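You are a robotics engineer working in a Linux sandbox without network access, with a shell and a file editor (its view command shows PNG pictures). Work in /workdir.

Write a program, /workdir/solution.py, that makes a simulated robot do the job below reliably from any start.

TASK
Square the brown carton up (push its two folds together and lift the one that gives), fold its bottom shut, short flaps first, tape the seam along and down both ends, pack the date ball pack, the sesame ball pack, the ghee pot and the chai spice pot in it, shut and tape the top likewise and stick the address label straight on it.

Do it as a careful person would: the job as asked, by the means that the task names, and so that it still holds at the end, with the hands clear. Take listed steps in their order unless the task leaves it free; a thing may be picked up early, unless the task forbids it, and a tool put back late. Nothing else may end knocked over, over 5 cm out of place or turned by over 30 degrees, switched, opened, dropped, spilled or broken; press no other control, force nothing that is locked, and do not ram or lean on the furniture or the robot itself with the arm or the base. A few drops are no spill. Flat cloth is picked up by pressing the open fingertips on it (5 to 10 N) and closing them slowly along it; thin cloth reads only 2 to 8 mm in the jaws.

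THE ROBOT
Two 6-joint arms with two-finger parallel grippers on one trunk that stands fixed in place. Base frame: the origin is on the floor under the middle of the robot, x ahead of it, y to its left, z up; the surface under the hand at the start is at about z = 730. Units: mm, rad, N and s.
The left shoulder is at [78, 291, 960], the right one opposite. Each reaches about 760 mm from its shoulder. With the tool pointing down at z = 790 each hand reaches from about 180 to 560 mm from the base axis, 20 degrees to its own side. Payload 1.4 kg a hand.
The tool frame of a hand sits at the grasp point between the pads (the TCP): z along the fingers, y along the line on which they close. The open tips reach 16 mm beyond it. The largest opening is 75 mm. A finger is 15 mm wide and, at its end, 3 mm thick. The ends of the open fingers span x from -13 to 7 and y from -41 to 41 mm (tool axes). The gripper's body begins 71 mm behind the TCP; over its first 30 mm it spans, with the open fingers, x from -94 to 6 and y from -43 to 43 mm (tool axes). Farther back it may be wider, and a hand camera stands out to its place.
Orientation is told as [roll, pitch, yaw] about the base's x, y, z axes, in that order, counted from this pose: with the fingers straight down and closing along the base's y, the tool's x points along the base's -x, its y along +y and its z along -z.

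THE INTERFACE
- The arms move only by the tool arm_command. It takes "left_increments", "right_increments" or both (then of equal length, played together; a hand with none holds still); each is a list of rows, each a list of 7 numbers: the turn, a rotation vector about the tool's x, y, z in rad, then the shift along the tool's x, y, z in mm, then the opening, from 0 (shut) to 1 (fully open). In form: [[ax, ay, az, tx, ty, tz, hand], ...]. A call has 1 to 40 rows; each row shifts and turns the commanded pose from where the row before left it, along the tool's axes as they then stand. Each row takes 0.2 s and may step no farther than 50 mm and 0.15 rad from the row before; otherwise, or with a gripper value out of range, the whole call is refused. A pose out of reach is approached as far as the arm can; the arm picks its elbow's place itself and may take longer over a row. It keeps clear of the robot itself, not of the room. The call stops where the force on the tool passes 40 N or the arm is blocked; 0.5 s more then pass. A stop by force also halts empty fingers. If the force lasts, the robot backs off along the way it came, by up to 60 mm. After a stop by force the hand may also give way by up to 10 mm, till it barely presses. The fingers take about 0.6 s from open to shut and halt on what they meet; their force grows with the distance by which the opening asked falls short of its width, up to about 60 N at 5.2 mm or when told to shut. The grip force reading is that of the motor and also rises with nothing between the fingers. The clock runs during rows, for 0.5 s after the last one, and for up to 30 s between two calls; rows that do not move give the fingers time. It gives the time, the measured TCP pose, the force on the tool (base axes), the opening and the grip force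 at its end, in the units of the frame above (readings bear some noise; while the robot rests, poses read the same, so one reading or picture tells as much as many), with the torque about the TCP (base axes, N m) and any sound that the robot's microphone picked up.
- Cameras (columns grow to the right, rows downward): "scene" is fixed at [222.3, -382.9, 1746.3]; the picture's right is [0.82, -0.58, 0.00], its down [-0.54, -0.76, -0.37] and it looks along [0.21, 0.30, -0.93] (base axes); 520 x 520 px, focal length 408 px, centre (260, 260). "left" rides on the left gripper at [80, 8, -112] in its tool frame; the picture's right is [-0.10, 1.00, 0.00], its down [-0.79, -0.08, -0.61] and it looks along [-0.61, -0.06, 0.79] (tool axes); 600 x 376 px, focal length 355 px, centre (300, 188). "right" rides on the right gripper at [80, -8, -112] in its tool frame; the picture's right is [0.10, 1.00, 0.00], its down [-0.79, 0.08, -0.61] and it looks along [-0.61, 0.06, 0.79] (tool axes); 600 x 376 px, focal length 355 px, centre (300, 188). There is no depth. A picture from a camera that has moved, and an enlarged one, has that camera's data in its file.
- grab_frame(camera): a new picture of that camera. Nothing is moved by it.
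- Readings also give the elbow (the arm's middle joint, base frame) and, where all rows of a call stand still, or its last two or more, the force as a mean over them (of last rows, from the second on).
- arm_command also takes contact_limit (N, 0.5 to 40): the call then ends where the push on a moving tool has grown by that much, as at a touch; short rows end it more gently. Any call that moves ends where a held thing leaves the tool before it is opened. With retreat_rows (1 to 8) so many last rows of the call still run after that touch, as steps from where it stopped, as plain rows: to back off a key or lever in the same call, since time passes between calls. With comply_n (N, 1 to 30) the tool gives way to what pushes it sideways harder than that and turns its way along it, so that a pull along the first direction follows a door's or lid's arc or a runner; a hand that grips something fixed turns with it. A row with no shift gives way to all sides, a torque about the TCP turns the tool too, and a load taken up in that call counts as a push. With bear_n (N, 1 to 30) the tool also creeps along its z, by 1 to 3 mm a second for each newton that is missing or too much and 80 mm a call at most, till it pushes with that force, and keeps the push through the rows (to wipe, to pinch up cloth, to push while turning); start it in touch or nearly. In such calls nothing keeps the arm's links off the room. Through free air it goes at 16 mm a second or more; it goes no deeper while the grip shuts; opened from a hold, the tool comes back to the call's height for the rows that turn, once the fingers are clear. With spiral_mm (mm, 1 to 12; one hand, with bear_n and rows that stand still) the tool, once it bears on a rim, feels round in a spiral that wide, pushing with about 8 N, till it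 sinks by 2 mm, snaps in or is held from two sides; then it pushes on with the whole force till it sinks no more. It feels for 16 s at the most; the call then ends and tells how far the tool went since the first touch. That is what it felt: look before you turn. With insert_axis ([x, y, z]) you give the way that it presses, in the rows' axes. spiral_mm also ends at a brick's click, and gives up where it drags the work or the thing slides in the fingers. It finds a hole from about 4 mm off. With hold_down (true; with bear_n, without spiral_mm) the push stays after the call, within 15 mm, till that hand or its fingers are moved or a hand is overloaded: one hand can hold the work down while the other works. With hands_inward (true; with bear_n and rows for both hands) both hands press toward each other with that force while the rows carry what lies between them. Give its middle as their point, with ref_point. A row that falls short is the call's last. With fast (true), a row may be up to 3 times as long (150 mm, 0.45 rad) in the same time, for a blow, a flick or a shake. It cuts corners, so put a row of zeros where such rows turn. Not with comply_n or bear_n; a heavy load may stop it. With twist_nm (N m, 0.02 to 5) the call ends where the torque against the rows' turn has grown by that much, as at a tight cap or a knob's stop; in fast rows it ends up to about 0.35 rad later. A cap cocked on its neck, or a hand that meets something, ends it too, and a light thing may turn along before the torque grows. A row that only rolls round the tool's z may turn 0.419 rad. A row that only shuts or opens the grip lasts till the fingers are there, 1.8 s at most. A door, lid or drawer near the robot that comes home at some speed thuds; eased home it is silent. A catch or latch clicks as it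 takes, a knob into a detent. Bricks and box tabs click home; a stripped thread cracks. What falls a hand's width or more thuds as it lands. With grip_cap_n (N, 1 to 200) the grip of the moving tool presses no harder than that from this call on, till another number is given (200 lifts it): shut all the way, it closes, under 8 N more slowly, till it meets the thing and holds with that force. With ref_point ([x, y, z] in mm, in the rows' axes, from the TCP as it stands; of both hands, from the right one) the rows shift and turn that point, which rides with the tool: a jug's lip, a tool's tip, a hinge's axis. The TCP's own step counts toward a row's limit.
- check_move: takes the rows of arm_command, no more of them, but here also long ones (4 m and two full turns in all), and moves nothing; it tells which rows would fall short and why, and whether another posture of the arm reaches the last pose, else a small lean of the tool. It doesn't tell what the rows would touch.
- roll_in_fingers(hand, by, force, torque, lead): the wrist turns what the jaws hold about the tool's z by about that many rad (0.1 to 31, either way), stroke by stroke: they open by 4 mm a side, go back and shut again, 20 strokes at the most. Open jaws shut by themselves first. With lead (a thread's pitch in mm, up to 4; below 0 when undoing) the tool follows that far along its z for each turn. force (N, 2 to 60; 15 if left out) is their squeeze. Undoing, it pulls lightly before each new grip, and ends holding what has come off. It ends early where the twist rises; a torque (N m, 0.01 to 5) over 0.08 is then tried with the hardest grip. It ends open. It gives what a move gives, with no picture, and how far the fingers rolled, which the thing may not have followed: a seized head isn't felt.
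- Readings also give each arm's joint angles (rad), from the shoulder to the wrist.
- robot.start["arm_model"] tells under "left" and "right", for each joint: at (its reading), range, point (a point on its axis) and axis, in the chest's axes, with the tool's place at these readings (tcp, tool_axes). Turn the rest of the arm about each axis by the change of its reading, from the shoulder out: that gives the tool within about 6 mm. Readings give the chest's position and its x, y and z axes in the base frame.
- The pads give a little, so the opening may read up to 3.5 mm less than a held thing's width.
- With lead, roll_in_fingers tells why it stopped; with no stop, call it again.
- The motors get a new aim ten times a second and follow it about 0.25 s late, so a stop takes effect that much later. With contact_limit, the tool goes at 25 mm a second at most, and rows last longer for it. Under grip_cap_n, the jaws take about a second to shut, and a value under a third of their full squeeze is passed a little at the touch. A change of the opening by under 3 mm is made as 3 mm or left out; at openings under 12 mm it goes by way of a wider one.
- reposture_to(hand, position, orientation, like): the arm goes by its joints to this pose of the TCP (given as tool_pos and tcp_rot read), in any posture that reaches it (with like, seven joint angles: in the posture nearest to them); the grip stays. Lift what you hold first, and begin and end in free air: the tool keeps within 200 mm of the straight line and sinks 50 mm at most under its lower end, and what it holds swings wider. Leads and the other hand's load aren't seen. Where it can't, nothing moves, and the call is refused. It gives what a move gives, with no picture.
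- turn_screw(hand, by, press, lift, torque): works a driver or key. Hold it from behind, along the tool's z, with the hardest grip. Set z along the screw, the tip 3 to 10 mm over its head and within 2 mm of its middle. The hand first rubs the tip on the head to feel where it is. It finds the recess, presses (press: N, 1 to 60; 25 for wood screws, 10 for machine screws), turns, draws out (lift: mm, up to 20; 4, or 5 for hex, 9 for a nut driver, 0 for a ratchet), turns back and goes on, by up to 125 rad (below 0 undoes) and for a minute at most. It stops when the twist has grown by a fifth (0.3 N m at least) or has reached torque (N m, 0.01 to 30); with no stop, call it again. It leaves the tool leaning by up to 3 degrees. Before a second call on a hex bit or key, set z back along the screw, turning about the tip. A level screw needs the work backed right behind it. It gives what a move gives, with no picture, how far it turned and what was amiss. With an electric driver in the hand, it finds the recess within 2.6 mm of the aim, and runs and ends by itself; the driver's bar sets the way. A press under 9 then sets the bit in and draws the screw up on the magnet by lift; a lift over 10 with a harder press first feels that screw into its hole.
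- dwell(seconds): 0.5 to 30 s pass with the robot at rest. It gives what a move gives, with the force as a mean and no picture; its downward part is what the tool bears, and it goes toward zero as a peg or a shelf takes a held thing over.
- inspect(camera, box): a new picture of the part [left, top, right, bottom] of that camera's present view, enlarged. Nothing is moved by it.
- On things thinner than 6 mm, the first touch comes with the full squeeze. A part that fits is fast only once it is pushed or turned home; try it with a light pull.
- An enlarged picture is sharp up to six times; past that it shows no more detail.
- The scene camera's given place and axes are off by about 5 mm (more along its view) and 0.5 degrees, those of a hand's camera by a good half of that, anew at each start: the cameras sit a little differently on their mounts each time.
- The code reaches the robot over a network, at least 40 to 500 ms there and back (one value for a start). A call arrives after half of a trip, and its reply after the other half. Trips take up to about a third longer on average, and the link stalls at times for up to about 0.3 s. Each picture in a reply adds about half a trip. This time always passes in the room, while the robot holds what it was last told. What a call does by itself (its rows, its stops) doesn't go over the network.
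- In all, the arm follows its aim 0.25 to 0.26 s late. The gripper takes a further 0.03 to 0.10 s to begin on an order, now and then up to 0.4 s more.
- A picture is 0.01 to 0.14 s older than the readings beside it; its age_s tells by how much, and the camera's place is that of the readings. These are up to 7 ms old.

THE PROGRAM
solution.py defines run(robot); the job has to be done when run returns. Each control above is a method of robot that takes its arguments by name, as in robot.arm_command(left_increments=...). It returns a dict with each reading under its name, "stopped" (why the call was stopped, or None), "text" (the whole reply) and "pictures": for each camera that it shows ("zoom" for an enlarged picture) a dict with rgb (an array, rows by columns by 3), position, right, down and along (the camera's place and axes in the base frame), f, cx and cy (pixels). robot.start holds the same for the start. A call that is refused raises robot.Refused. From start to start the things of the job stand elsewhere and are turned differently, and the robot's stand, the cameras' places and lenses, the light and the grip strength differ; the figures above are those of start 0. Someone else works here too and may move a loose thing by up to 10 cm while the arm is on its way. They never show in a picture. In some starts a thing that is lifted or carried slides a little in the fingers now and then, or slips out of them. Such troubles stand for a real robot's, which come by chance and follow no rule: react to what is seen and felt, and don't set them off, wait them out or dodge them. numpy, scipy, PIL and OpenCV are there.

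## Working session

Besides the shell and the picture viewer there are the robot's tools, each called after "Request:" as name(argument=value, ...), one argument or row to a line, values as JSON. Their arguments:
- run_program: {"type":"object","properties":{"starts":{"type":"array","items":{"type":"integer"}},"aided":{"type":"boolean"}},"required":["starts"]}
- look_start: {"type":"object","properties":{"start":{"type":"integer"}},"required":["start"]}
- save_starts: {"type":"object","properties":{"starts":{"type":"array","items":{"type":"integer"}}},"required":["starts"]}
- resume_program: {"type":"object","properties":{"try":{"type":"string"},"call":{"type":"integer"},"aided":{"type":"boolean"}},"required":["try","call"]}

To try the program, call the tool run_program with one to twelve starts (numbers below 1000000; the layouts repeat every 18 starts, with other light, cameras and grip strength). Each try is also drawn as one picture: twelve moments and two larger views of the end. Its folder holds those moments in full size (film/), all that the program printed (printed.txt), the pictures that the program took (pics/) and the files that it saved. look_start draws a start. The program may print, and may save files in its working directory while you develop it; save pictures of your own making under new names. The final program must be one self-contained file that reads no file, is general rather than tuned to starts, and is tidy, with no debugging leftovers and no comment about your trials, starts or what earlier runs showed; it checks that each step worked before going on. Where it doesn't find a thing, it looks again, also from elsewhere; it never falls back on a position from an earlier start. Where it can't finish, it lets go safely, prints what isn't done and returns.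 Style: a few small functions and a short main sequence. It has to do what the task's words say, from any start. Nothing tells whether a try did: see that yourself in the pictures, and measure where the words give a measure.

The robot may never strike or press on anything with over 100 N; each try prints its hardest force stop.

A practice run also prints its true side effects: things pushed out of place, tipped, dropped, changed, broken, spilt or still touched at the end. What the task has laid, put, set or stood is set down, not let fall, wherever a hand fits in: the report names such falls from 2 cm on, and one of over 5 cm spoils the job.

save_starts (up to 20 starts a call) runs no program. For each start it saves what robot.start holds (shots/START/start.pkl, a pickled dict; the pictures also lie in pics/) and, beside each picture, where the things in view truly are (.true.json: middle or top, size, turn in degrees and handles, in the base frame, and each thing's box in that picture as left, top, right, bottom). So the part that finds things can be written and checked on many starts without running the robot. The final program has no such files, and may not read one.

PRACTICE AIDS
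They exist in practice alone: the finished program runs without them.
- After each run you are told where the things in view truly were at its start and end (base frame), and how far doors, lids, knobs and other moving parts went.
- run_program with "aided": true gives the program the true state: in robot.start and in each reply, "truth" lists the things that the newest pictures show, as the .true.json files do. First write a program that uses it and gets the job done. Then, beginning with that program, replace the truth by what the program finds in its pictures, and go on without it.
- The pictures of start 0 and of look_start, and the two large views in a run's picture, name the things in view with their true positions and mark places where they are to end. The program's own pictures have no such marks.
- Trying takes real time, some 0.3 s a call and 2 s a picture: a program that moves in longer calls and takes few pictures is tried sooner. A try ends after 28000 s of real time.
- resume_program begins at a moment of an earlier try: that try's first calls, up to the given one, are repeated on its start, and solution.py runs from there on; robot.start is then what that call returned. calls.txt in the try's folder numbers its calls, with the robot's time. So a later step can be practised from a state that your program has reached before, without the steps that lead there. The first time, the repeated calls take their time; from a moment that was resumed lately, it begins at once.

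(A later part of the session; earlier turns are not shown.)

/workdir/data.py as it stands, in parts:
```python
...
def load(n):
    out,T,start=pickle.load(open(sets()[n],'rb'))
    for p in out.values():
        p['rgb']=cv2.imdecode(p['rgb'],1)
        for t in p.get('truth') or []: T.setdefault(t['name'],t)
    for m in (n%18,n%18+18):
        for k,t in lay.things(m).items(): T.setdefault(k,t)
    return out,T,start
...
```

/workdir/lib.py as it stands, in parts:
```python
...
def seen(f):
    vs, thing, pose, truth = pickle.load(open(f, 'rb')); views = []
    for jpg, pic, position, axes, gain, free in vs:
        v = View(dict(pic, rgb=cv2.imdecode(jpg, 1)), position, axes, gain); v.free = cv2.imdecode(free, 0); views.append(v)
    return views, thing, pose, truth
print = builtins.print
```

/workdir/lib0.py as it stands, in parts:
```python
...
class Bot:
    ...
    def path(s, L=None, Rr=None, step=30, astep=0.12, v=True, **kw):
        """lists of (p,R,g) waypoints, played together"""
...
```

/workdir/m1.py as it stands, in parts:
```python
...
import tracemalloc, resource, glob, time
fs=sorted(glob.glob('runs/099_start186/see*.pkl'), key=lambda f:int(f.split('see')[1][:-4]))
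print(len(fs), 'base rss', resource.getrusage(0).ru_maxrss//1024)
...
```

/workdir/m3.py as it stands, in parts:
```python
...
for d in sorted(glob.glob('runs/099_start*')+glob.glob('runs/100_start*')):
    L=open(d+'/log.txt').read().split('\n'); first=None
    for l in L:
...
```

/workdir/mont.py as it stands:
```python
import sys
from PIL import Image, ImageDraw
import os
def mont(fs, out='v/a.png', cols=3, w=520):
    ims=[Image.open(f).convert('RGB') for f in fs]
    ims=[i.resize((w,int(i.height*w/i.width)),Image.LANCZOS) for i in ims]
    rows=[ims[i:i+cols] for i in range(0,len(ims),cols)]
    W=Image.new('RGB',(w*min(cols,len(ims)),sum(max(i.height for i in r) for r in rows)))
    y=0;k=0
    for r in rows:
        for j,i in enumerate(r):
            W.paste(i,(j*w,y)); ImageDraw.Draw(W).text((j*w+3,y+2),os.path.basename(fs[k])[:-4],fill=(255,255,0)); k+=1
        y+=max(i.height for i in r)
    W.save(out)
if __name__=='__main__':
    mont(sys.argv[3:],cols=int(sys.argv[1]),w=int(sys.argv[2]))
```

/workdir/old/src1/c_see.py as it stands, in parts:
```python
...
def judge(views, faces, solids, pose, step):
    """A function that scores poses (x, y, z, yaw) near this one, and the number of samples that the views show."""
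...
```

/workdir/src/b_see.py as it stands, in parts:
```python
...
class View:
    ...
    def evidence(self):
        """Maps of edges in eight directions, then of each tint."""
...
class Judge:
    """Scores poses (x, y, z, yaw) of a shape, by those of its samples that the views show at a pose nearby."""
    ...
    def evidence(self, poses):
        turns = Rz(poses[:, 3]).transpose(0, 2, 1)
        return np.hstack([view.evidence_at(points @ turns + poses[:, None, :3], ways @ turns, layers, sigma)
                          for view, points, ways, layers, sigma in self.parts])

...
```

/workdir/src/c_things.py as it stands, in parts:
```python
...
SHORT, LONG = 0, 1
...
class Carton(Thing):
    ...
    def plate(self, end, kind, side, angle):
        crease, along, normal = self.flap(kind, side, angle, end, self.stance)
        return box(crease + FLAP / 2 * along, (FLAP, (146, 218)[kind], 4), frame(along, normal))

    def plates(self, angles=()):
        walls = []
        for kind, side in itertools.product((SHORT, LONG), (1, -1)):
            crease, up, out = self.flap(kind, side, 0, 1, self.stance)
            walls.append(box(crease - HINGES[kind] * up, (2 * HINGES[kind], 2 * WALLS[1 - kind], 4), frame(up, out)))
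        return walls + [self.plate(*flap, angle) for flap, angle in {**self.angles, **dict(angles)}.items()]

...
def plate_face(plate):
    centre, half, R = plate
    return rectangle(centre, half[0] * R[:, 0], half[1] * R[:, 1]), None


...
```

```bash
cd /workdir; cat src/e_look.py | sed -n '/^def look_at\|^def glance/,$p' | head -150; cat lib.py; grep -n "class Carton" -A75 src/c_things.py
```

```text
def glance(bot, shapes, arms, reach, turn):
    """Fit the shapes that a thing may have to new pictures, with the arms where they are. True if it is found."""
    name = shapes[0].name
    covered = [] if 'carton' in name else [b for other in {'leaflet', 'label', 'carton'} & set(bot.things) - {name} for b in bot.things[other].boxes()]
    bot.views = [bot.scene_view(np.vstack([shape.corners() for shape in shapes]), np.max(reach) + 15, covered), *map(bot.hand_view, arms)]
    pose, score, sure, shape = max(((*fit(bot.views, shape, reach, turn or shape.turn), shape) for shape in shapes), key=lambda found: found[1])
    if norm(pose[:3] - shape.centre) > 25:
        unmoved = fit(bot.views, shape, 14, min(shape.turn, 6))
        if unmoved[1] > .8 * score and unmoved[2] > sure:
            pose, score, sure = unmoved
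        elif arms and sure < 1.25:
            return False
    if sure > 1:
        shape.pose, bot.things[name] = pose, shape
    return sure > 1


def locate(bot, *shapes, arms=(), reach=110, turn=None):
    """Find a thing near where it was; else with the arms out of the way; else with a hand's camera, further off."""
    thing, wide = shapes[0], np.maximum(reach, 190)
    if glance(bot, shapes, arms, reach, turn):
        return bot.things[thing.name]
    bot.park()
    if glance(bot, shapes, (), wide, turn):
        return bot.things[thing.name]
    arm = bot.left if thing.centre[1] > -100 else bot.right
    marks = thing.centre + np.column_stack([*grid(*[np.linspace(-100, 100, 5)] * 2), np.zeros(25)])
    for p, R in viewpoints(bot, arm, marks, EZ, 5):
        bot.travel(arm, p, R, 1)
        if glance(bot, shapes, [arm], wide, turn):
            return bot.things[thing.name]
    raise Failed(f'the {thing.name} is not to be seen')


def approach(bot, thing, plan):
    """Bring the hands to the start of a plan, made anew whenever the thing turns out to have been moved."""
    confirmed = False
    for tries in range(4):
        plans, before = plan(), thing.pose
        bot.start(plans)
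        there = glance(bot, [thing], plans, 110, None) or confirmed
        if not there:
            bot.park()
            locate(bot, thing)
        turn = Rz((thing.pose[3] - before[3] + 90) % 180 - 90)
        confirmed = norm(thing.centre - before[:3]) < 15 and turn[0, 0] > .99
        for way in itertools.chain(*plans.values()):
            way['p'], way['R'] = thing.centre + turn @ (way['p'] - before[:3]), turn @ way['R']
        within_reach = all(arm.margin(way['p'], way['R']) > .02 for arm, ways in plans.items() for way in ways)
        if there and confirmed and (within_reach or tries > 1):
            bot.move({arm: ways[:1] for arm, ways in plans.items()})
            return plans
    raise Failed(f'the {thing.name} does not stay in its place')


def read_flaps(bot, kind, *angles):
    """Look at which of these angles the two upper flaps of a kind stand; in doubt, at the one that is expected."""
    bot.park()
    carton = locate(bot, bot.carton)

    def score(flap, angle):
        judges = (Judge(bot.views, [plate_face(carton.plate(*flap, a))], carton.plates({flap: a}), carton.pose, 3)
                  for a in range(angle - 5, angle + 5, 3))
        return max((judge.evidence(carton.pose[None]) - .06).sum() for judge in judges) + (2 + bot.tries) * (angle == carton.angles[flap])
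    for flap in (1, kind, 1), (1, kind, -1):
        carton.angles[flap] = max(angles, key=functools.partial(score, flap))
    return {side: carton.angles[1, kind, side] for side in (1, -1)}


# ---------------------------------------------------------------- calibration

def lens_rays(view, pixels):
    return np.concatenate([(pixels - view.middle) / view.f, np.ones_like(pixels[..., :1])], -1)


class Print:
    """A printed flat face as the scene camera saw it, to be found again by the hands' cameras."""

    def __init__(self, view, corners):
        self.view, self.centre, self.corners = view, corners.mean(0), corners
        a, b = corners[0] - corners[3], corners[0] - corners[1]
        self.normal = unit(np.cross(a, b))
        self.normal *= np.sign(self.normal @ (view.position - self.centre))
        pitch = min(max(norm(a), norm(b)) / 220, 1)
        x, y = np.meshgrid(*(np.arange(-norm(side) / 2 - 90, norm(side) / 2 + 90, pitch) for side in (a, b)))
        self.points = self.centre + x[..., None] * unit(a) + y[..., None] * unit(b)
        inside = (abs(x) < norm(a) / 2 - 6 * pitch) & (abs(y) < norm(b) / 2 - 6 * pitch)
        self.image, free = self.flatten(view)
        mask = cv2.erode(free, np.ones((21, 21))) * inside
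        self.keys = cv2.SIFT_create().detectAndCompute(self.image, mask)
        corners = cv2.goodFeaturesToTrack(self.image, 80, .02, 14, mask=mask)
        self.spots = np.zeros((0, 2), int) if corners is None else corners[:, 0].astype(int)

    def flatten(self, view):
        return view.sample(cv2.cvtColor(view.picture['rgb'], cv2.COLOR_RGB2GRAY), self.points), view.sample(view.free, self.points)

    def match(self, view):
        """Rays of the scene camera and of this view to the same spots of the print; None if it is not in view."""
        image, free = self.flatten(view)
        keys = cv2.SIFT_create().detectAndCompute(image, free)
        if min(len(keys[0]), len(self.keys[0])) < 8:
            return None
        pairs = np.float32([(self.keys[0][a.queryIdx].pt, keys[0][a.trainIdx].pt) for a, b in
                            cv2.BFMatcher().knnMatch(self.keys[1], keys[1], 2) if a.distance < .85 * b.distance])
        warp, agree = cv2.findHomography(pairs[:, 0], pairs[:, 1], cv2.RANSAC, 3) if len(pairs) >= 8 else (None, None)
        if warp is None or agree.sum() < 7:
            return None
        pixels = cv2.warpPerspective(np.float32(view.project(self.points)), warp, image.shape[::-1], borderValue=(-9, -9),
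                                     flags=cv2.INTER_LINEAR | cv2.WARP_INVERSE_MAP)
        image = cv2.remap(cv2.cvtColor(view.picture['rgb'], cv2.COLOR_RGB2GRAY), pixels, None, cv2.INTER_CUBIC)
        mine, its = (blur(np.log(np.float32(i) + 8), 1.3) - blur(np.log(np.float32(i) + 8), 5) for i in (self.image, image))
        pairs = []
        for x, y in self.spots:
            alike = cv2.matchTemplate(its[y - 19:y + 20, x - 19:x + 20], mine[y - 13:y + 14, x - 13:x + 14], cv2.TM_CCOEFF_NORMED)
            _, best, _, (i, j) = cv2.minMaxLoc(alike)
            if best > .8 and 0 < i < 12 and 0 < j < 12:
                dx, dy = ((c - a) / (4 * b - 2 * a - 2 * c + 1e-9) for a, b, c in (alike[j, i - 1:i + 2], alike[j - 1:j + 2, i]))
                at = (x + i - 6 + dx, y + j - 6 + dy)
                pairs.append((self.view.project(self.points[y, x]), [cv2.getRectSubPix(c, (1, 1), at)[0, 0] for c in cv2.split(pixels)]))
        pairs = np.float32(pairs)
        agree = cv2.findHomography(pairs[:, 0], pairs[:, 1], cv2.RANSAC, 1)[1] if len(pairs) >= 10 else None
        if agree is None or agree.sum() < 10:
            return None
        pairs = pairs[agree[:, 0] > 0]
        pairs = pairs[np.linspace(0, len(pairs) - 1, 12).astype(int)]
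        return lens_rays(self.view, pairs[:, 0]), lens_rays(view, pairs[:, 1])


ARM_SPREAD = np.r_[[.05] * 6, [12] * 3, [.017] * 2, [3] * 3, [.007] * 3]
SCENE_SPREAD = np.r_[[6] * 3, [.01] * 3]
LEAFLET_SPREAD = 15, .03, .005


def adjust(bot, prints, matches):
    """Fit the errors of both arms and of the scene camera to the matches. Returns the typical miss in pixels."""
    spread = np.r_[SCENE_SPREAD, ARM_SPREAD, ARM_SPREAD, LEAFLET_SPREAD]

    def misses(x):
        bot.scene_error, bot.left.errors, bot.right.errors, sheet = np.split(x * spread, (6, 23, 40))
        eye, axes = bot.scene_camera(bot.scene)
        centres, normals = np.array([(p.centre, p.normal) for p in prints]).transpose(1, 0, 2)
        centres[0] += sheet[0] * EX
        normals[0] = rot([0, sheet[2], sheet[1]]) @ normals[0]
        found = []
        for arm in bot.arms:
            q, k, far, near = map(np.array, zip(*matches[arm]))
            rays = far @ axes.T
            points = eye + rays * (dot(centres[k] - eye, normals[k])[:, None] / dot(rays, normals[k, None]))[..., None]
            at, turn = arm.camera(*arm.tool(q))
            local = (points - at[:, None]) @ turn
import os, glob, pickle, sys
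os.environ['OMP_NUM_THREADS'] = '1'
src = ''.join(open(f).read() for f in sorted(glob.glob('/workdir/src/[a-z]_*.py')))
exec(compile(src, '/workdir/solution.py', 'exec'), globals())
DRY = True; register()
class _R:
    start = {}; Refused = KeyError
def ck(run, k):
    d = os.path.basename(sorted(glob.glob(f'/workdir/runs/{run}*'))[0]); return restore(_R(), f'{d}/ck{k}.pkl')[0]
def seen(f):
    vs, thing, pose, truth = pickle.load(open(f, 'rb')); views = []
    for jpg, pic, position, axes, gain, free in vs:
        v = View(dict(pic, rgb=cv2.imdecode(jpg, 1)), position, axes, gain); v.free = cv2.imdecode(free, 0); views.append(v)
    return views, thing, pose, truth
print = builtins.print
48:class Carton(Thing):
49-    """The squared carton. Its axes run along it, across it and toward the end that is being shut; its walls meet at `angle`."""
50-
51-    name, turn = 'carton', 30
52-
53-    def __init__(self, spot, stance, angle, angles, contents=()):
54-        self.stance, self.angle, self.angles, self.contents = stance, angle, dict(angles), list(contents)
55-        low = min(corners[:, 2].min() for corners, _ in self.faces) - 2.5 * abs(stance[2, 1])
56-        self.pose = np.array([*spot[:2], TABLE - low, spot[-1]])
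57-
58-    def like(self, **changes):
59-        return Carton(**dict(spot=self.pose, stance=self.stance, angle=self.angle, angles=self.angles, contents=self.contents) | changes)
60-
61-    @property
62-    def axes(self):
63-        return Rz(self.pose[3]) @ self.stance
64-
65-    @property
66-    def solids(self):
67-        return self.plates()
68-
69-    @property
70-    def faces(self):
71-        return [plate_face(plate) for plate in self.solids]
72-
73-    def at(self, *local):
74-        return self.centre + self.axes @ np.array(local, float)
75-
76-    def flap(self, kind, side, angle, end=1, axes=None):
77-        """From the middle to a flap's crease, the way the flap points, and its outward normal."""
78-        x, y, z = (self.axes if axes is None else axes).T
79-        middle, out = side * np.array([(x, arc(self.angle - 90, x, y)), (arc(self.angle, x, y), y)][kind])
80-        return WALLS[kind] * middle + HINGES[kind] * end * z, arc(angle, end * z, -out), arc(angle, out, end * z)
81-
82-    def plate(self, end, kind, side, angle):
83-        crease, along, normal = self.flap(kind, side, angle, end, self.stance)
84-        return box(crease + FLAP / 2 * along, (FLAP, (146, 218)[kind], 4), frame(along, normal))
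85-
86-    def plates(self, angles=()):
87-        walls = []
88-        for kind, side in itertools.product((SHORT, LONG), (1, -1)):
89-            crease, up, out = self.flap(kind, side, 0, 1, self.stance)
90-            walls.append(box(crease - HINGES[kind] * up, (2 * HINGES[kind], 2 * WALLS[1 - kind], 4), frame(up, out)))
91-        return walls + [self.plate(*flap, angle) for flap, angle in {**self.angles, **dict(angles)}.items()]
92-
93-    def boxes(self, angles=()):
94-        return placed(self.contents + self.plates(angles), self.pose)
95-
96-
97-def plate_face(plate):
98-    centre, half, R = plate
99-    return rectangle(centre, half[0] * R[:, 0], half[1] * R[:, 1]), None
100-
101-
102-class Tube(Thing):
103-    """The carton as it lies, opened by an angle. Its x runs toward the top flaps, its y toward the fold that stays on the table."""
104-
105-    def __init__(self, angle):
106-        folds = np.cumsum([(0, 186, -8), -222 * EY, 152 * arc(angle, -EY, EZ) + 3 * EZ, 222 * EY], 0)
107-        solids = [box((a + b) / 2, (249, norm(b - a) - 3, 4), frame(EX, np.cross(EX, unit(b - a)))) for a, b in zip(folds, np.roll(folds, 1, 0))]
108-        faces = [plate_face((centre, half * [k, 1, 1], R)) for centre, half, R in solids for k in (1, .4)]
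109-        super().__init__('carton', TABLE + 10, solids, faces, 40)
110-        self.angle = angle
111-
112-
113-def flat_carton():
114-    carton = Tube(FLAT)
115-    slots = [rectangle((87.5 * side, 35, 0), 37 * EX, 3 * EY) for side in (1, -1)]
116-    carton.faces = [(face, None) for face in (rectangle(0 * EZ, 125 * EX, 182.5 * EY), rectangle(0 * EZ, 50 * EX, 186 * EY), *slots, *slots)]
117-    carton.solids = [box((0, 0, -5), (249, 372, 10))]
118-    return carton
119-
120-
121-def ball_pack(name, tint):
122-    solids = [box((0, 0, 0), (135, 42, 38))]
123-    return Thing(name, TABLE + 31, solids, solid_faces(solids, tint) + [(rectangle(19 * EZ, 64.5 * EX, 18.5 * EY), None)], 90, .09)
```

```bash
cd /workdir; python3 mont.py 1 1500 runs/101_start198/fit194.jpg runs/101_start198/fit223.jpg runs/101_start198/fit282.jpg
```

```text
(no output)
```

View /workdir/v/a.png

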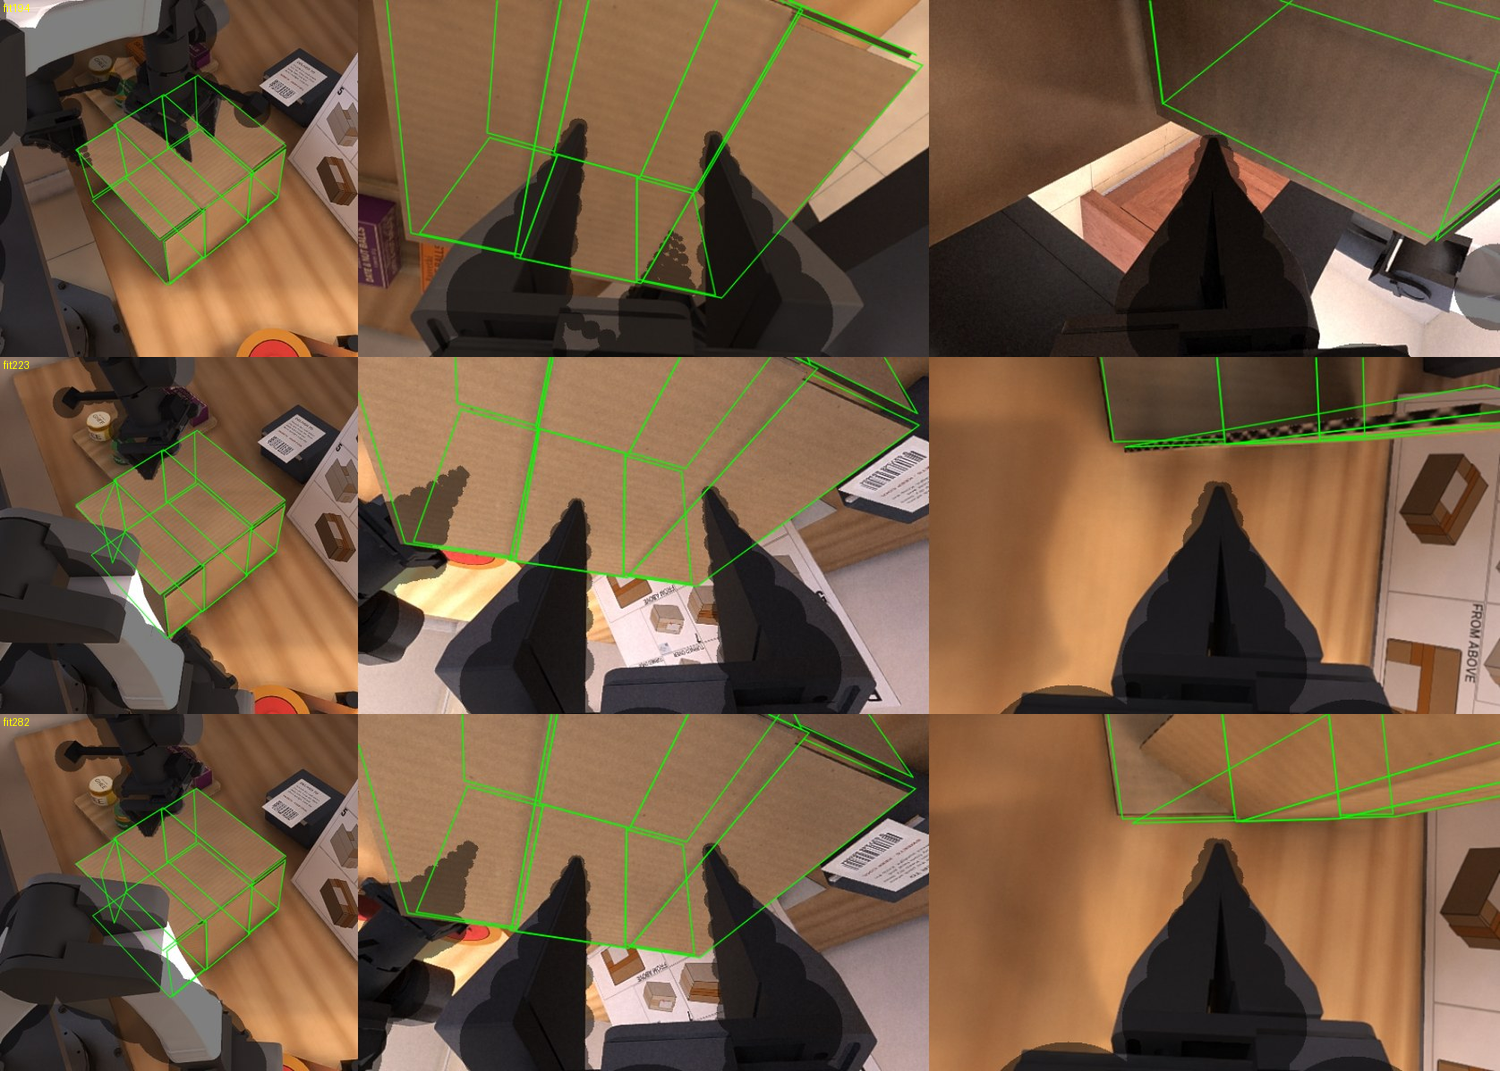

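```bash
cd /workdir; cat > t.py <<'E'
from lib import *
import re, functools
for d in sorted(glob.glob('runs/10[01]*') + glob.glob('runs/099*')):
    if not os.path.exists(d + '/log.txt'): continue
    out = []
    for f in sorted(glob.glob(d + '/see*.pkl'), key=lambda f: int(re.findall(r'see(\d+)', f)[0])):
        vs, thing, pose, truth = pickle.load(open(f, 'rb'))
        if not isinstance(thing, Carton) or abs(thing.stance[2, 1]) < .9: continue
        views, thing, pose, truth = seen(f)
        if len(views) > 1 and thing.angles[1, SHORT, -1] == 0: continue
        thing.pose = pose; views = views[:1]
        def score(flap, angle):
            judges = (Judge(views, [plate_face(thing.plate(*flap, a))], thing.plates({flap: a}), thing.pose, 3) for a in range(angle - 5, angle + 5, 3))
            return max((judge.evidence(thing.pose[None]) - .06).sum() for judge in judges)
        out.append(f"{re.findall(r'see(.d+)'.replace('.', chr(92)), f)[0]}/{len(vs)} " + ' '.join(f"{thing.angles[1, SHORT, s]}:{score((1, SHORT, s), 36) - score((1, SHORT, s), 0):.0f}" for s in (1, -1)))
    print(d[5:], ' | '.join(out))
E
python3 t.py
```

```text
099_start181 219/1 0:0 0:-2 | 293/3 36:0 36:1
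099_start182 176/1 0:-2 0:1 | 259/3 36:0 36:-1
099_start186 203/1 0:-1 0:-6 | 285/3 36:1 36:-1
099_start187 184/1 0:-7 0:-7 | 264/3 36:2 36:-2
099_start188 179/1 0:-6 0:-7 | 264/3 36:2 36:-1
099_start190 
099_start191 215/1 0:-7 0:-8 | 293/3 36:2 36:0
099_start194 212/1 0:-3 0:-2 | 288/3 36:0 36:1
099_start196 215/1 0:-2 0:-0
099_start197 251/1 0:-6 0:-5 | 349/1 36:-1 0:2 | 390/3 36:0 36:0
100_start198 
100_start202 199/1 0:-5 0:-7 | 269/3 36:2 36:-1
100_start203 181/1 0:-4 0:-4 | 269/3 36:-2 36:-1
100_start208 180/1 0:-4 0:-6 | 254/3 36:1 36:-2
100_start210 183/1 0:-1 0:-3 | 267/3 36:-2 36:-1 | 274/3 36:-1 36:-1
100_start211 230/1 0:-7 0:-9 | 308/3 36:0 36:1
100_start213 243/1 0:-4 0:-5 | 315/3 36:-2 36:-0
100_start214 216/1 0:-1 0:-6 | 293/3 36:1 36:1
101_start198 185/1 0:-6 0:-7 | 275/1 36:-2 0:-0 | 334/1 36:-3 0:1 | 393/1 36:-3 0:0
101_start203 181/1 0:-5 0:-3 | 258/3 36:-1 36:-1
101_start214 
101_start215 182/1 0:-2 0:-6 | 276/1 36:-1 0:1 | 337/1 36:-1 0:2 | 395/1 36:1 0:-1
101_start217 210/1 0:-3 0:-2 | 282/3 36:0 36:0
101_start219 225/1 0:-0 0:1 | 226/1 0:-3 0:1 | 278/1 0:-1 0:-0 | 361/3 36:1 36:1
101_start221 181/1 0:-7 0:-7 | 256/3 36:1 36:-0
101_start225 205/1 0:-7 0:-8 | 283/3 36:3 36:-0 | 290/3 36:3 36:1 | 297/3 36:2 36:2
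101_start232 214/1 0:-4 0:-4 | 295/3 36:-0 36:1 | 772/1 0:-2 0:-3
```

```bash
cd /workdir; sed -n '/^#16/,$p' runs/101_start203/log.txt | grep -v '^       ' | cut -c1-330; grep -n "tape [RS]" runs/101_start*/log.txt | cut -c1-260
```

```text
#16 pack the chai spice pot @723 t1470 cpu 4 m 0.14 s 7 g 30 
  T 758 s16 c[436 -99 782] d[4 8 0] r[0 0 1] w88.6 up[0 -1 -0 1] dn[90 ? 90 90]
  see 760 carton sure 2.1 [444 -96 782 137] moved [0 0 0 0]
  T 760  c[436 -99 782] d[5 7 0] r[0 0 1] w88.6 up[0 ? ? 1] dn[90 ? ? ?]
  see 768 carton sure 1.7 [444 -96 782 136] moved [0 0 0 0]
  T 768  c[436 -99 782] d[4 8 0] r[0 0 1] w88.6 up[0 -1 -0 1] dn[90 90 ? 90]
  see 807 carton sure 1.9 [443 -94 782 137] moved [-1  2  0  1]
  T 807  c[437 -97 782] d[2 7 0] r[0 0 1] w88.6 up[58 ? ? 1] dn[90 ? ? ?]
  flaps 0 {1: 58, -1: 94}
  see 812 carton sure 1.8 [443 -94 782 138] moved [0 0 0 1]
  T 812  c[437 -98 782] d[2 7 0] r[0 0 0] w88.6 up[58 93 -0 1] dn[90 90 90 90]
  see 875 carton sure 2.1 [445 -96 782 136] moved [ 2 -2  0 -2]
  T 875  c[ 439 -100  782] d[1 7 0] r[0 0 2] w88.7 up[88 ? ? 48] dn[? ? ? ?]
  flaps 1 {1: 48, -1: 48}
#17 fold the top shut @758 t1698 cpu 36 m 0.14 s -2r[365 -93 885] g 21 
  T 876 s17 c[ 439 -100  782] d[1 7 0] r[0 0 2] w88.7 up[88 ? ? 48] dn[? ? ? ?]
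  see 877 carton sure 2.1 [445 -96 782 136] moved [0 0 0 0]
  T 877  c[ 439 -100  782] d[2 7 0] r[0 0 2] w88.7 up[88 ? ? 48] dn[? ? ? ?]
  see 882 tape g sure 1.9 [ 418 -476  759   26] moved [0 1 0 1]
  see 896 carton sure 1.7 [443 -96 782 138] moved [-2  0  0  2]
  T 896  c[ 439 -101  782] d[0 6 0] r[0 0 0] w88.7 up[88 93 53 48] dn[90 ? 90 90]
  tape  R-131,-45 R-131,-34 R-132,-8 R-105,10 R-84,11 R-44,11 R-18,11 R14,11 RR37,11 RR72,11 R98,12 R118,-15 R119,-28 S220,-4
  FAILED #18 @980 the tape was not heard to run all the way ['tape_seam:1690']
    980  l [304.9 320.  971. ] e [ 1.3 -5.6  1. ] [-0.3 -0.1  0.1] F [-0.1  0.7 -1.1] o 0.0
    980  r [ -29.8 -529.4  962.6] e [ 2.  -2.3 -7.4] [ 0.4 -0.7 -0. ] F [-0.6  0.3  5.3] o 52.0
  T 981 f980 c[ 439 -101  782] d[0 6 0] r[0 0 0] w88.7 up[90 ? ? 90] dn[? ? ? ?]
Trouble while trying to tape the top: the tape was not heard to run all the way
  see 986 carton sure 1.9 [445 -96 782 137] moved [ 2  1  0 -1]
  see 991 tape g sure 2.0 [ 417 -476  759   26] moved [-1  1  0  1]
  see 1004 carton sure 1.8 [444 -97 782 137] moved [-2 -2  0  1]
  T 1004  c[ 439 -101  782] d[0 6 0] r[0 0 0] w88.7 up[90 93 90 90] dn[90 ? 90 90]
  !! 1014 stopped in row 2 (left hand): the arm was blocked (hand on something outside); the commanded pose is now the measured one
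  !! 1016 stopped in row 15 (left hand): the arm was blocked (hand on something outside); the commanded pose is now the measured one
  !! 1018 stopped in row 14 (left hand): the arm was blocked (hand on something outside); the commanded pose is now the measured one
  FAILED #18 @1019 a hand is held up ['tape_seam:1676', 'follow:795']
    1019  l [401.3 -57.6 843.5] e [-3.7  4.1 -5. ] [1.2 1.1 0. ] F [ 0.9 -0.9 -0.3] o 36.0
    1019  r [ 575.9 -458.8  867.3] e [ 9.1  0.8 23.3] [ 1.4 -3.7 -0.1] F [ 1.4  0.5 -3.3] o 21.6
  T 1020 f1019 c[ 441 -103  782] d[-3  6  0] r[0 0 0] w88.7 up[90 93 90 90] dn[90 ? 90 90]
Trouble while trying to tape the top: a hand is held up
  see 1035 carton sure 2.0 [448 -98 782 136] moved [ 4  0  0 -1]
  see 1040 tape g sure 2.0 [ 418 -475  759   27] moved [-1  1  0  1]
  see 1057 carton sure 1.9 [448 -98 782 137] moved [0 0 0 0]
  T 1057  c[ 441 -103  782] d[0 9 0] r[0 0 1] w88.7 up[90 93 90 90] dn[90 ? 90 90]
  FAILED #18 @1154 a hand is held up ['tape_seam:1683', 'follow:795']
    1154  l [423.2  10.9 839.7] e [-2.1  0.8  1.7] [-0.3  0.7  0.3] F [  1.1  -3.1 -14.1] o 0.0
    1154  r [386.  -50.6 845.3] e [ 30.1 -39.6  40.4] [-4.3 -7.2 -3.4] F [  4.8  -2.2 -14. ] o 22.0
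  T 1155 f1154 c[ 447 -109  782] d[-8  9  0] r[0 0 1] w88.7 up[90 93 90 90] dn[90 ? 90 90]
Trouble while trying to tape the top: a hand is held up
  tape  R-138,-43 R-138,-39 R-139,-16 R-70,10 R-100,10 R-79,10 R-47,11 R-20,11 RR12,11 R41,11 RR68,11 R110,-18 R76,9
  see 1171 carton sure 1.9 [ 454 -103  782  136] moved [ 6 -6  0  0]
  see 1176 tape g sure 2.1 [ 419 -474  759   27] moved [-1  1  0  0]
  see 1192 carton sure 1.9 [ 454 -103  782  137] moved [0 0 0 0]
  T 1192  c[ 447 -109  782] d[0 9 0] r[0 0 1] w88.7 up[90 93 90 90] dn[90 ? 90 90]
  !! 1204 stopped in row 1 (left hand): the arm was blocked (hand on something outside); the commanded pose is now the measured one
  !! 1206 stopped in row 16 (left hand): the arm was blocked (hand on something outside); the commanded pose is now the measured one
  !! 1208 stopped in row 14 (left hand): the arm was blocked (hand on something outside); the commanded pose is now the measured one
  FAILED #18 @1209 a hand is held up ['tape_seam:1676', 'follow:795']
    1209  l [410.7 -61.6 843.3] e [-3.9  4.2 -5.1] [1.2 1.1 0. ] F [ 1.2 -1.1 -0.5] o 36.0
    1209  r [ 577.8 -453.4  866.8] e [10.3  1.4 22.8] [ 1.5 -3.5  0.1] F [ 0.9  0.3 -3. ] o 21.6
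  T 1210 f1209 c[ 454 -117  782] d[-10   9   0] r[0 0 1] w88.7 up[90 93 90 90] dn[90 ? 90 90]
#18 tape the top @876 t2229 cpu 37 m 0.12 s 5 g 17  rips 30 snaps 2
```

```bash
cd /workdir; ls runs/101_start203 | grep -v "^see\|^fit\|^ck\|^s[0-9]"; grep -h "  tape  " runs/09[7-9]*/log.txt runs/10*/log.txt | python3 -c "
import sys,re
for l in sys.stdin:
    it=[(k,int(x),int(z)) for k,x,z in re.findall(r'([RS]+)(-?\d+),(-?\d+)',l)]
    a=[(z) for k,x,z in it for c in k if c=='R' and x<-115]; t=[x for k,x,z in it for c in k if c=='R' and -115<=x and z>5]; b=[(x,z) for k,x,z in it for c in k if c=='R' and x>0 and z<=5]
    print(len(a),len(t),len(b),a,b,[(x,z) for k,x,z in it if 'S' in k])
"; grep -h "best . .* of \[" runs/099*/log.txt runs/10*/log.txt | grep -v "best 1[0-9]\|best [5-9]" | sed 's/.*best/best/' | awk '{print}' | grep "best [0-9] [0-9][0-9] of" | sort | head -40
```

```text
blk.txt
calls.txt
f1019.png
f1154.png
f1209.png
f980.png
film
film.png
log.txt
pics
printed.txt
solution.py
3 11 3 [-48, -34, -9] [(128, -14), (128, -29), (127, -50)] [(221, -5)]
3 11 3 [-47, -32, -9] [(126, -14), (126, -30), (126, -49)] [(220, -6)]
3 11 3 [-47, -35, -9] [(128, -14), (127, -29), (127, -49)] [(219, -6)]
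3 11 3 [-47, -33, -9] [(122, -14), (122, -30), (122, -51)] [(220, -6)]
3 11 3 [-49, -33, -8] [(122, -12), (122, -29), (122, -48)] [(218, -5)]
3 10 3 [-47, -34, -9] [(121, -13), (122, -29), (121, -51)] [(222, -6)]
3 12 3 [-49, -33, -10] [(124, -15), (124, -32), (125, -53)] [(219, -8)]
3 10 3 [-48, -32, -8] [(126, -12), (126, -31), (127, -49)] [(222, -5)]
3 11 3 [-48, -35, -10] [(119, -10), (119, -26), (118, -48)] [(219, -3)]
4 10 3 [-46, -33, -12, 10] [(123, -13), (123, -25), (123, -45)] [(219, -4)]
3 11 3 [-47, -34, -9] [(122, -13), (122, -31), (122, -50)] [(222, -5)]
3 11 3 [-47, -32, -9] [(129, -15), (129, -31), (129, -48)] [(219, -5)]
3 11 3 [-49, -32, -13] [(128, -15), (127, -29), (128, -48)] [(218, -5)]
3 11 3 [-46, -33, -9] [(127, -16), (127, -34), (127, -50)] [(219, -8)]
3 11 3 [-49, -31, -10] [(126, -9), (126, -24), (126, -45)] [(219, -2)]
3 0 0 [-49, -32, -10] [] []
3 11 3 [-47, -33, -10] [(132, -8), (132, -24), (132, -42)] [(-195, 22), (221, 1)]
3 11 3 [-49, -33, -7] [(123, -14), (123, -29), (123, -49)] [(219, -7)]
3 11 3 [-47, -32, -7] [(129, -13), (128, -26), (127, -48)] [(219, -2)]
3 10 3 [-46, -32, -11] [(122, -13), (121, -24), (122, -46)] [(220, -2)]
3 11 3 [-48, -34, -8] [(127, -13), (127, -28), (128, -49)] [(220, -4)]
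3 11 3 [-48, -31, -10] [(125, -11), (125, -30), (126, -47)] [(220, -2)]
3 10 3 [-48, -33, -8] [(124, -16), (123, -31), (123, -51)] [(219, -8)]
4 10 3 [-47, -31, -11, 8] [(122, -17), (123, -32), (123, -52)] [(220, -9)]
3 11 3 [-48, -33, -11] [(127, -11), (127, -26), (127, -45)] [(220, -2)]
4 9 3 [-47, -32, -9, 7] [(126, -12), (127, -31), (126, -50)] [(221, -5)]
3 13 3 [-47, -33, -10] [(121, -12), (121, -27), (121, -50)] [(220, -5)]
3 11 3 [-46, -33, -9] [(123, -11), (123, -30), (123, -47)] [(218, -4)]
3 11 3 [-47, -30, -10] [(113, -11), (114, -30), (114, -49)] [(221, -5)]
3 11 3 [-46, -30, -10] [(127, -12), (126, -29), (127, -48)] [(219, -3)]
3 11 3 [-45, -35, -8] [(120, -13), (120, -29), (121, -50)] [(220, -5)]
3 10 2 [-45, -34, -8] [(118, -15), (119, -28)] [(220, -4)]
3 11 1 [-43, -39, -16] [(110, -18)] []
3 11 3 [-48, -33, -9] [(125, -13), (125, -30), (126, -49)] [(220, -5)]
3 11 3 [-47, -30, -10] [(127, -16), (127, -31), (127, -50)] [(220, -6)]
4 10 3 [-50, -33, -3, -3] [(126, -16), (121, -31), (121, -51)] [(218, -7)]
3 11 3 [-48, -31, -8] [(124, -17), (124, -32), (124, -52)] [(220, -7)]
3 11 3 [-47, -34, -12] [(127, -8), (127, -26), (126, -43)] [(219, 1)]
3 11 3 [-48, -31, -9] [(124, -13), (124, -31), (123, -49)] [(220, -5)]
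4 10 3 [-47, -32, -12, 13] [(124, -15), (123, -31), (124, -52)] [(219, -6)]
3 10 3 [-50, -34, -7] [(128, -11), (117, -25), (118, -46)] [(221, -4)]
3 10 3 [-47, -32, -8] [(129, -14), (129, -30), (128, -52)] [(222, -5)]
best 0 87 of [173, 101, 101, 90]
best 0 87 of [203, 120, 120, 111]
best 0 87 of [212, 108, 108, 92]
best 0 87 of [233, 101, 101, 98]
best 0 87 of [239, 114, 114, 104]
best 0 87 of [247, 94, 94, 97]
best 0 87 of [252, 119, 119, 97]
best 0 87 of [257, 117, 117, 115]
best 0 87 of [257, 121, 121, 111]
best 0 87 of [259, 107, 107, 104]
best 0 87 of [270, 107, 107, 86]
best 0 87 of [282, 112, 112, 113]
best 0 87 of [283, 104, 104, 112]
best 0 87 of [283, 104, 104, 95]
best 0 87 of [307, 100, 100, 102]
best 0 87 of [317, 114, 114, 67]
best 0 87 of [318, 121, 121, 103]
best 0 87 of [318, 96, 96, 128]
best 0 87 of [325, 118, 118, 127]
best 0 87 of [332, 119, 119, 117]
best 0 87 of [422, 114, 114, 122]
best 0 88 of [139, 112, 111, 110, 118, 22] NOT FOUND
best 0 88 of [167, 161, 145, 157, 162]
best 0 88 of [171, 165, 149, 152, 165]
best 0 88 of [196, 166, 154, 140, 137, 136]
best 0 88 of [196, 170, 188, 162, 141]
best 0 88 of [200, 183, 159, 144, 145]
best 0 88 of [201, 177, 178, 142, 146]
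best 0 88 of [202, 169, 185, 155, 115]
best 0 88 of [204, 199, 198, 152, 163]
best 0 88 of [206, 180, 188, 180, 149]
best 0 88 of [207, 170, 172, 148, 120]
best 0 88 of [208, 168, 155, 159, 154]
best 0 88 of [213, 202, 190, 148, 129, 63]
best 0 88 of [218, 176, 157, 130, 98]
best 0 88 of [220, 196, 180, 174, 144]
best 0 88 of [232, 217, 176, 134, 136, 189]
best 0 88 of [234, 207, 183, 161, 130]
best 0 88 of [237, 201, 190, 140, 130]
best 0 88 of [242, 211, 166, 175, 147]
```

```bash
cd /workdir; grep -h "  tape  " runs/10*/log.txt | sed 's/,[0-9]* / /g; s/R-1[2-4][0-9],-[0-9]* //g; s/R1[1-3][0-9],-[0-9]* //g; s/S.*//' | cut -c1-100; python3 mont.py 3 600 runs/101_start203/f980.png runs/101_start221/s18.png runs/101_start217/s18.png; grep -n -B3 -A6 "FAILED" runs/101_start232/log.txt | grep -v "^[0-9]*-       " | cut -c1-200
```

```text
  tape  R-114 R-86 R-42 R-17 RR13 RR41 R71 RR102 
  tape  R-105 R-82 R-43 R-20 RR16 R35 RR75 R94 R101 
  tape  R-103 R-82 R-44 R-19 RR16 R34 R74 RR95 
  tape  R-104 R-80 R-44 R-19 RR15 R34 RR76 R95 R99 
  tape  R-103 R-77 R-44 R-18 RR14 R36 RR75 R93 R97 
  tape  R-115 R-83 R-45 R-20 RR13 R35 R76 R94 R96 
  tape  R-117 R-82 R-42 R-18 RR12 R38 RR68 RR102 
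  tape  R-102 R-81 R-43 R-18 RR15 R34 RR75 R95 R99 
  tape  R-116 R-85 R-42 R-19 RR14 R34 R73 RR97 
  tape  R-102 R-87 R-43 R-20 RR15 R33 R39 RR74 R71 RR99 
  tape  R-103 R-85 R-44 R-18 RR15 R32 RR73 RR98 
  tape  R-100 R-79 R-43 R-18 RR13 R38 RR68 RR104 
  tape  R-102 R-83 R-41 R-26 RR15 R34 RR74 RR97 
  tape  R-104 R-89 R-43 R-20 RR14 R35 R37 RR71 R100 
  tape  R-105 R-84 R-44 R-18 R14 RR37 RR72 R98 
  tape  R-70 R-100 R-79 R-47 R-20 RR12 R41 RR68 R76,9
  tape  R-104 R-81 R-44 R-20 RR13 R37 RR67 RR101 
  tape  R-98 R-82 R-42 R-19 RR11 R34 RR69 RR97 
  tape  RR-81 R-44 R-18 RR13 R35 RR73 RR102 
  tape  R-114 R-84 R-44 R-19 RR14 R35 RR72 RR101 
  tape  R-107 R-80 R-45 R-18 RR16 R33 RR73 RR102 
  tape  R-103 R-82 R-43 R-20 RR17 R31 RR76 R93 R96 
  tape  R-116 R-83 R-42 R-25 RR12 R37 RR70 RR100 
  tape  R-101 R-75 R-39 R-24 RR21 R31 R76 RR96 
  tape  R-102 R-81 R-40 R-25 RR14 R37 R74 RR101 
53-  flaps 0 {1: 58, -1: 94}
54-  see 376 carton sure 2.0 [ 480 -236  856  130] moved [2 2 0 0]
55-  T 376  c[ 483 -242  856] d[-7  1  0] r[ 0  0 -1] w87.4 up[63 98 -1 -1] dn[0 ? ? 1]
56:  FAILED #9 @439 a hand is held up ['fold_shut:1517', 'fold_far_flap:1504', 'follow:795']
57-    439  l [ 441.5 -174.4  918.9] e [-26.7  -5.3 -14.4] [ 1.1  5.  -2.8] F [ 0.7 -0.6 -5.3] o 0.0
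58-    439  r [ 409.9 -210.5  911.8] e [3.3 1.2 1.8] [ 0.4 -0.5  0. ] F [  4.1   1.2 -15.6] o 45.1
59-  T 440 f439 c[ 476 -242  856] d[-3  7  0] r[ 0  0 -6] w87.4 up[90 98 90 90] dn[0 ? -1 3]
60-Trouble while trying to fold the bottom shut: a hand is held up
61-  see 450 carton sure 1.5 [ 472 -236  856  127] moved [-8  0  0 -3]
62-  T 450  c[ 472 -241  856] d[-3  3  0] r[ 0  0 -1] w87.6 up[89 98 53 49] dn[0 ? ? 1]
63:  FAILED #9 @477 a hand is held up ['fold_shut:1516', 'fold_near_flap:1480', 'follow:795']
64-    477  l [ 403.8 -167.6  858.1] e [-32.6  -0.9 -41.6] [ 2.4  5.3 -3. ] F [-0.1  0.6  0.6] o 62.1
65-    477  r [ 373.8 -228.3  964.6] e [-1.1 -0.5 -0.4] [-0.2  0.3 -0. ] F [ 2.2 -0.3 -2.6] o 66.5
66-  T 478 f477 c[ 483 -281  856] d[-42  18   0] r[0 0 0] w87.4 up[89 98 52 49] dn[0 ? 2 -1]
67-Trouble while trying to fold the bottom shut: a hand is held up
68-  see 488 carton sure 1.6 [ 482 -278  856  129] moved [ 10 -42   0   2]
69-  T 488  c[ 483 -281  856] d[-3  1  0] r[ 0  0 -2] w87.4 up[89 98 52 49] dn[0 ? ? -1]
--
88-  see 750 carton sure 1.8 [ 482 -226  856  137] moved [0 0 0 0]
89-  T 750  c[ 489 -231  856] d[-8 -1  0] r[ 0  0 -1] w87.4 up[0 1 ? ?] dn[90 98 90 ?]
90-  see 772 carton sure 2.1 [ 442 -258  809  132] moved [-28 -28  27   4] best 3 92.5 of [174, 219, 140, 220, 143]
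91:  FAILED #11 @772 it does not stand that way up ['turn_over:1339', 'stand:1331']
92-    772  l [304.7 328.3 964.4] e [ 1.   2.7 -5.6] [-0.4 -0.1 -0.2] F [-0.5 -0.1  4.3] o 0.0
93-    772  r [ -35.6 -531.3  971. ] e [-3.9 -4.1  1. ] [-0.5 -0.2  0.1] F [ 0.2  0.4 -1.9] o 0.0
94-Trouble while trying to turn the carton over: it does not stand that way up
95-  see 784 carton sure 1.6 [ 442 -258  809  132] moved [0 0 0 0]
96-  T 784  c[ 443 -261  809] d[-2  0  0] r[1 0 0] w87.4 up[-0 1 ? ?] dn[90 96 90 90]
97-  see 804 carton sure 2.4 [ 474 -230  782  128] moved [4 0 0 0] best 0 92.5 of [327, 175, 120, 175]
```

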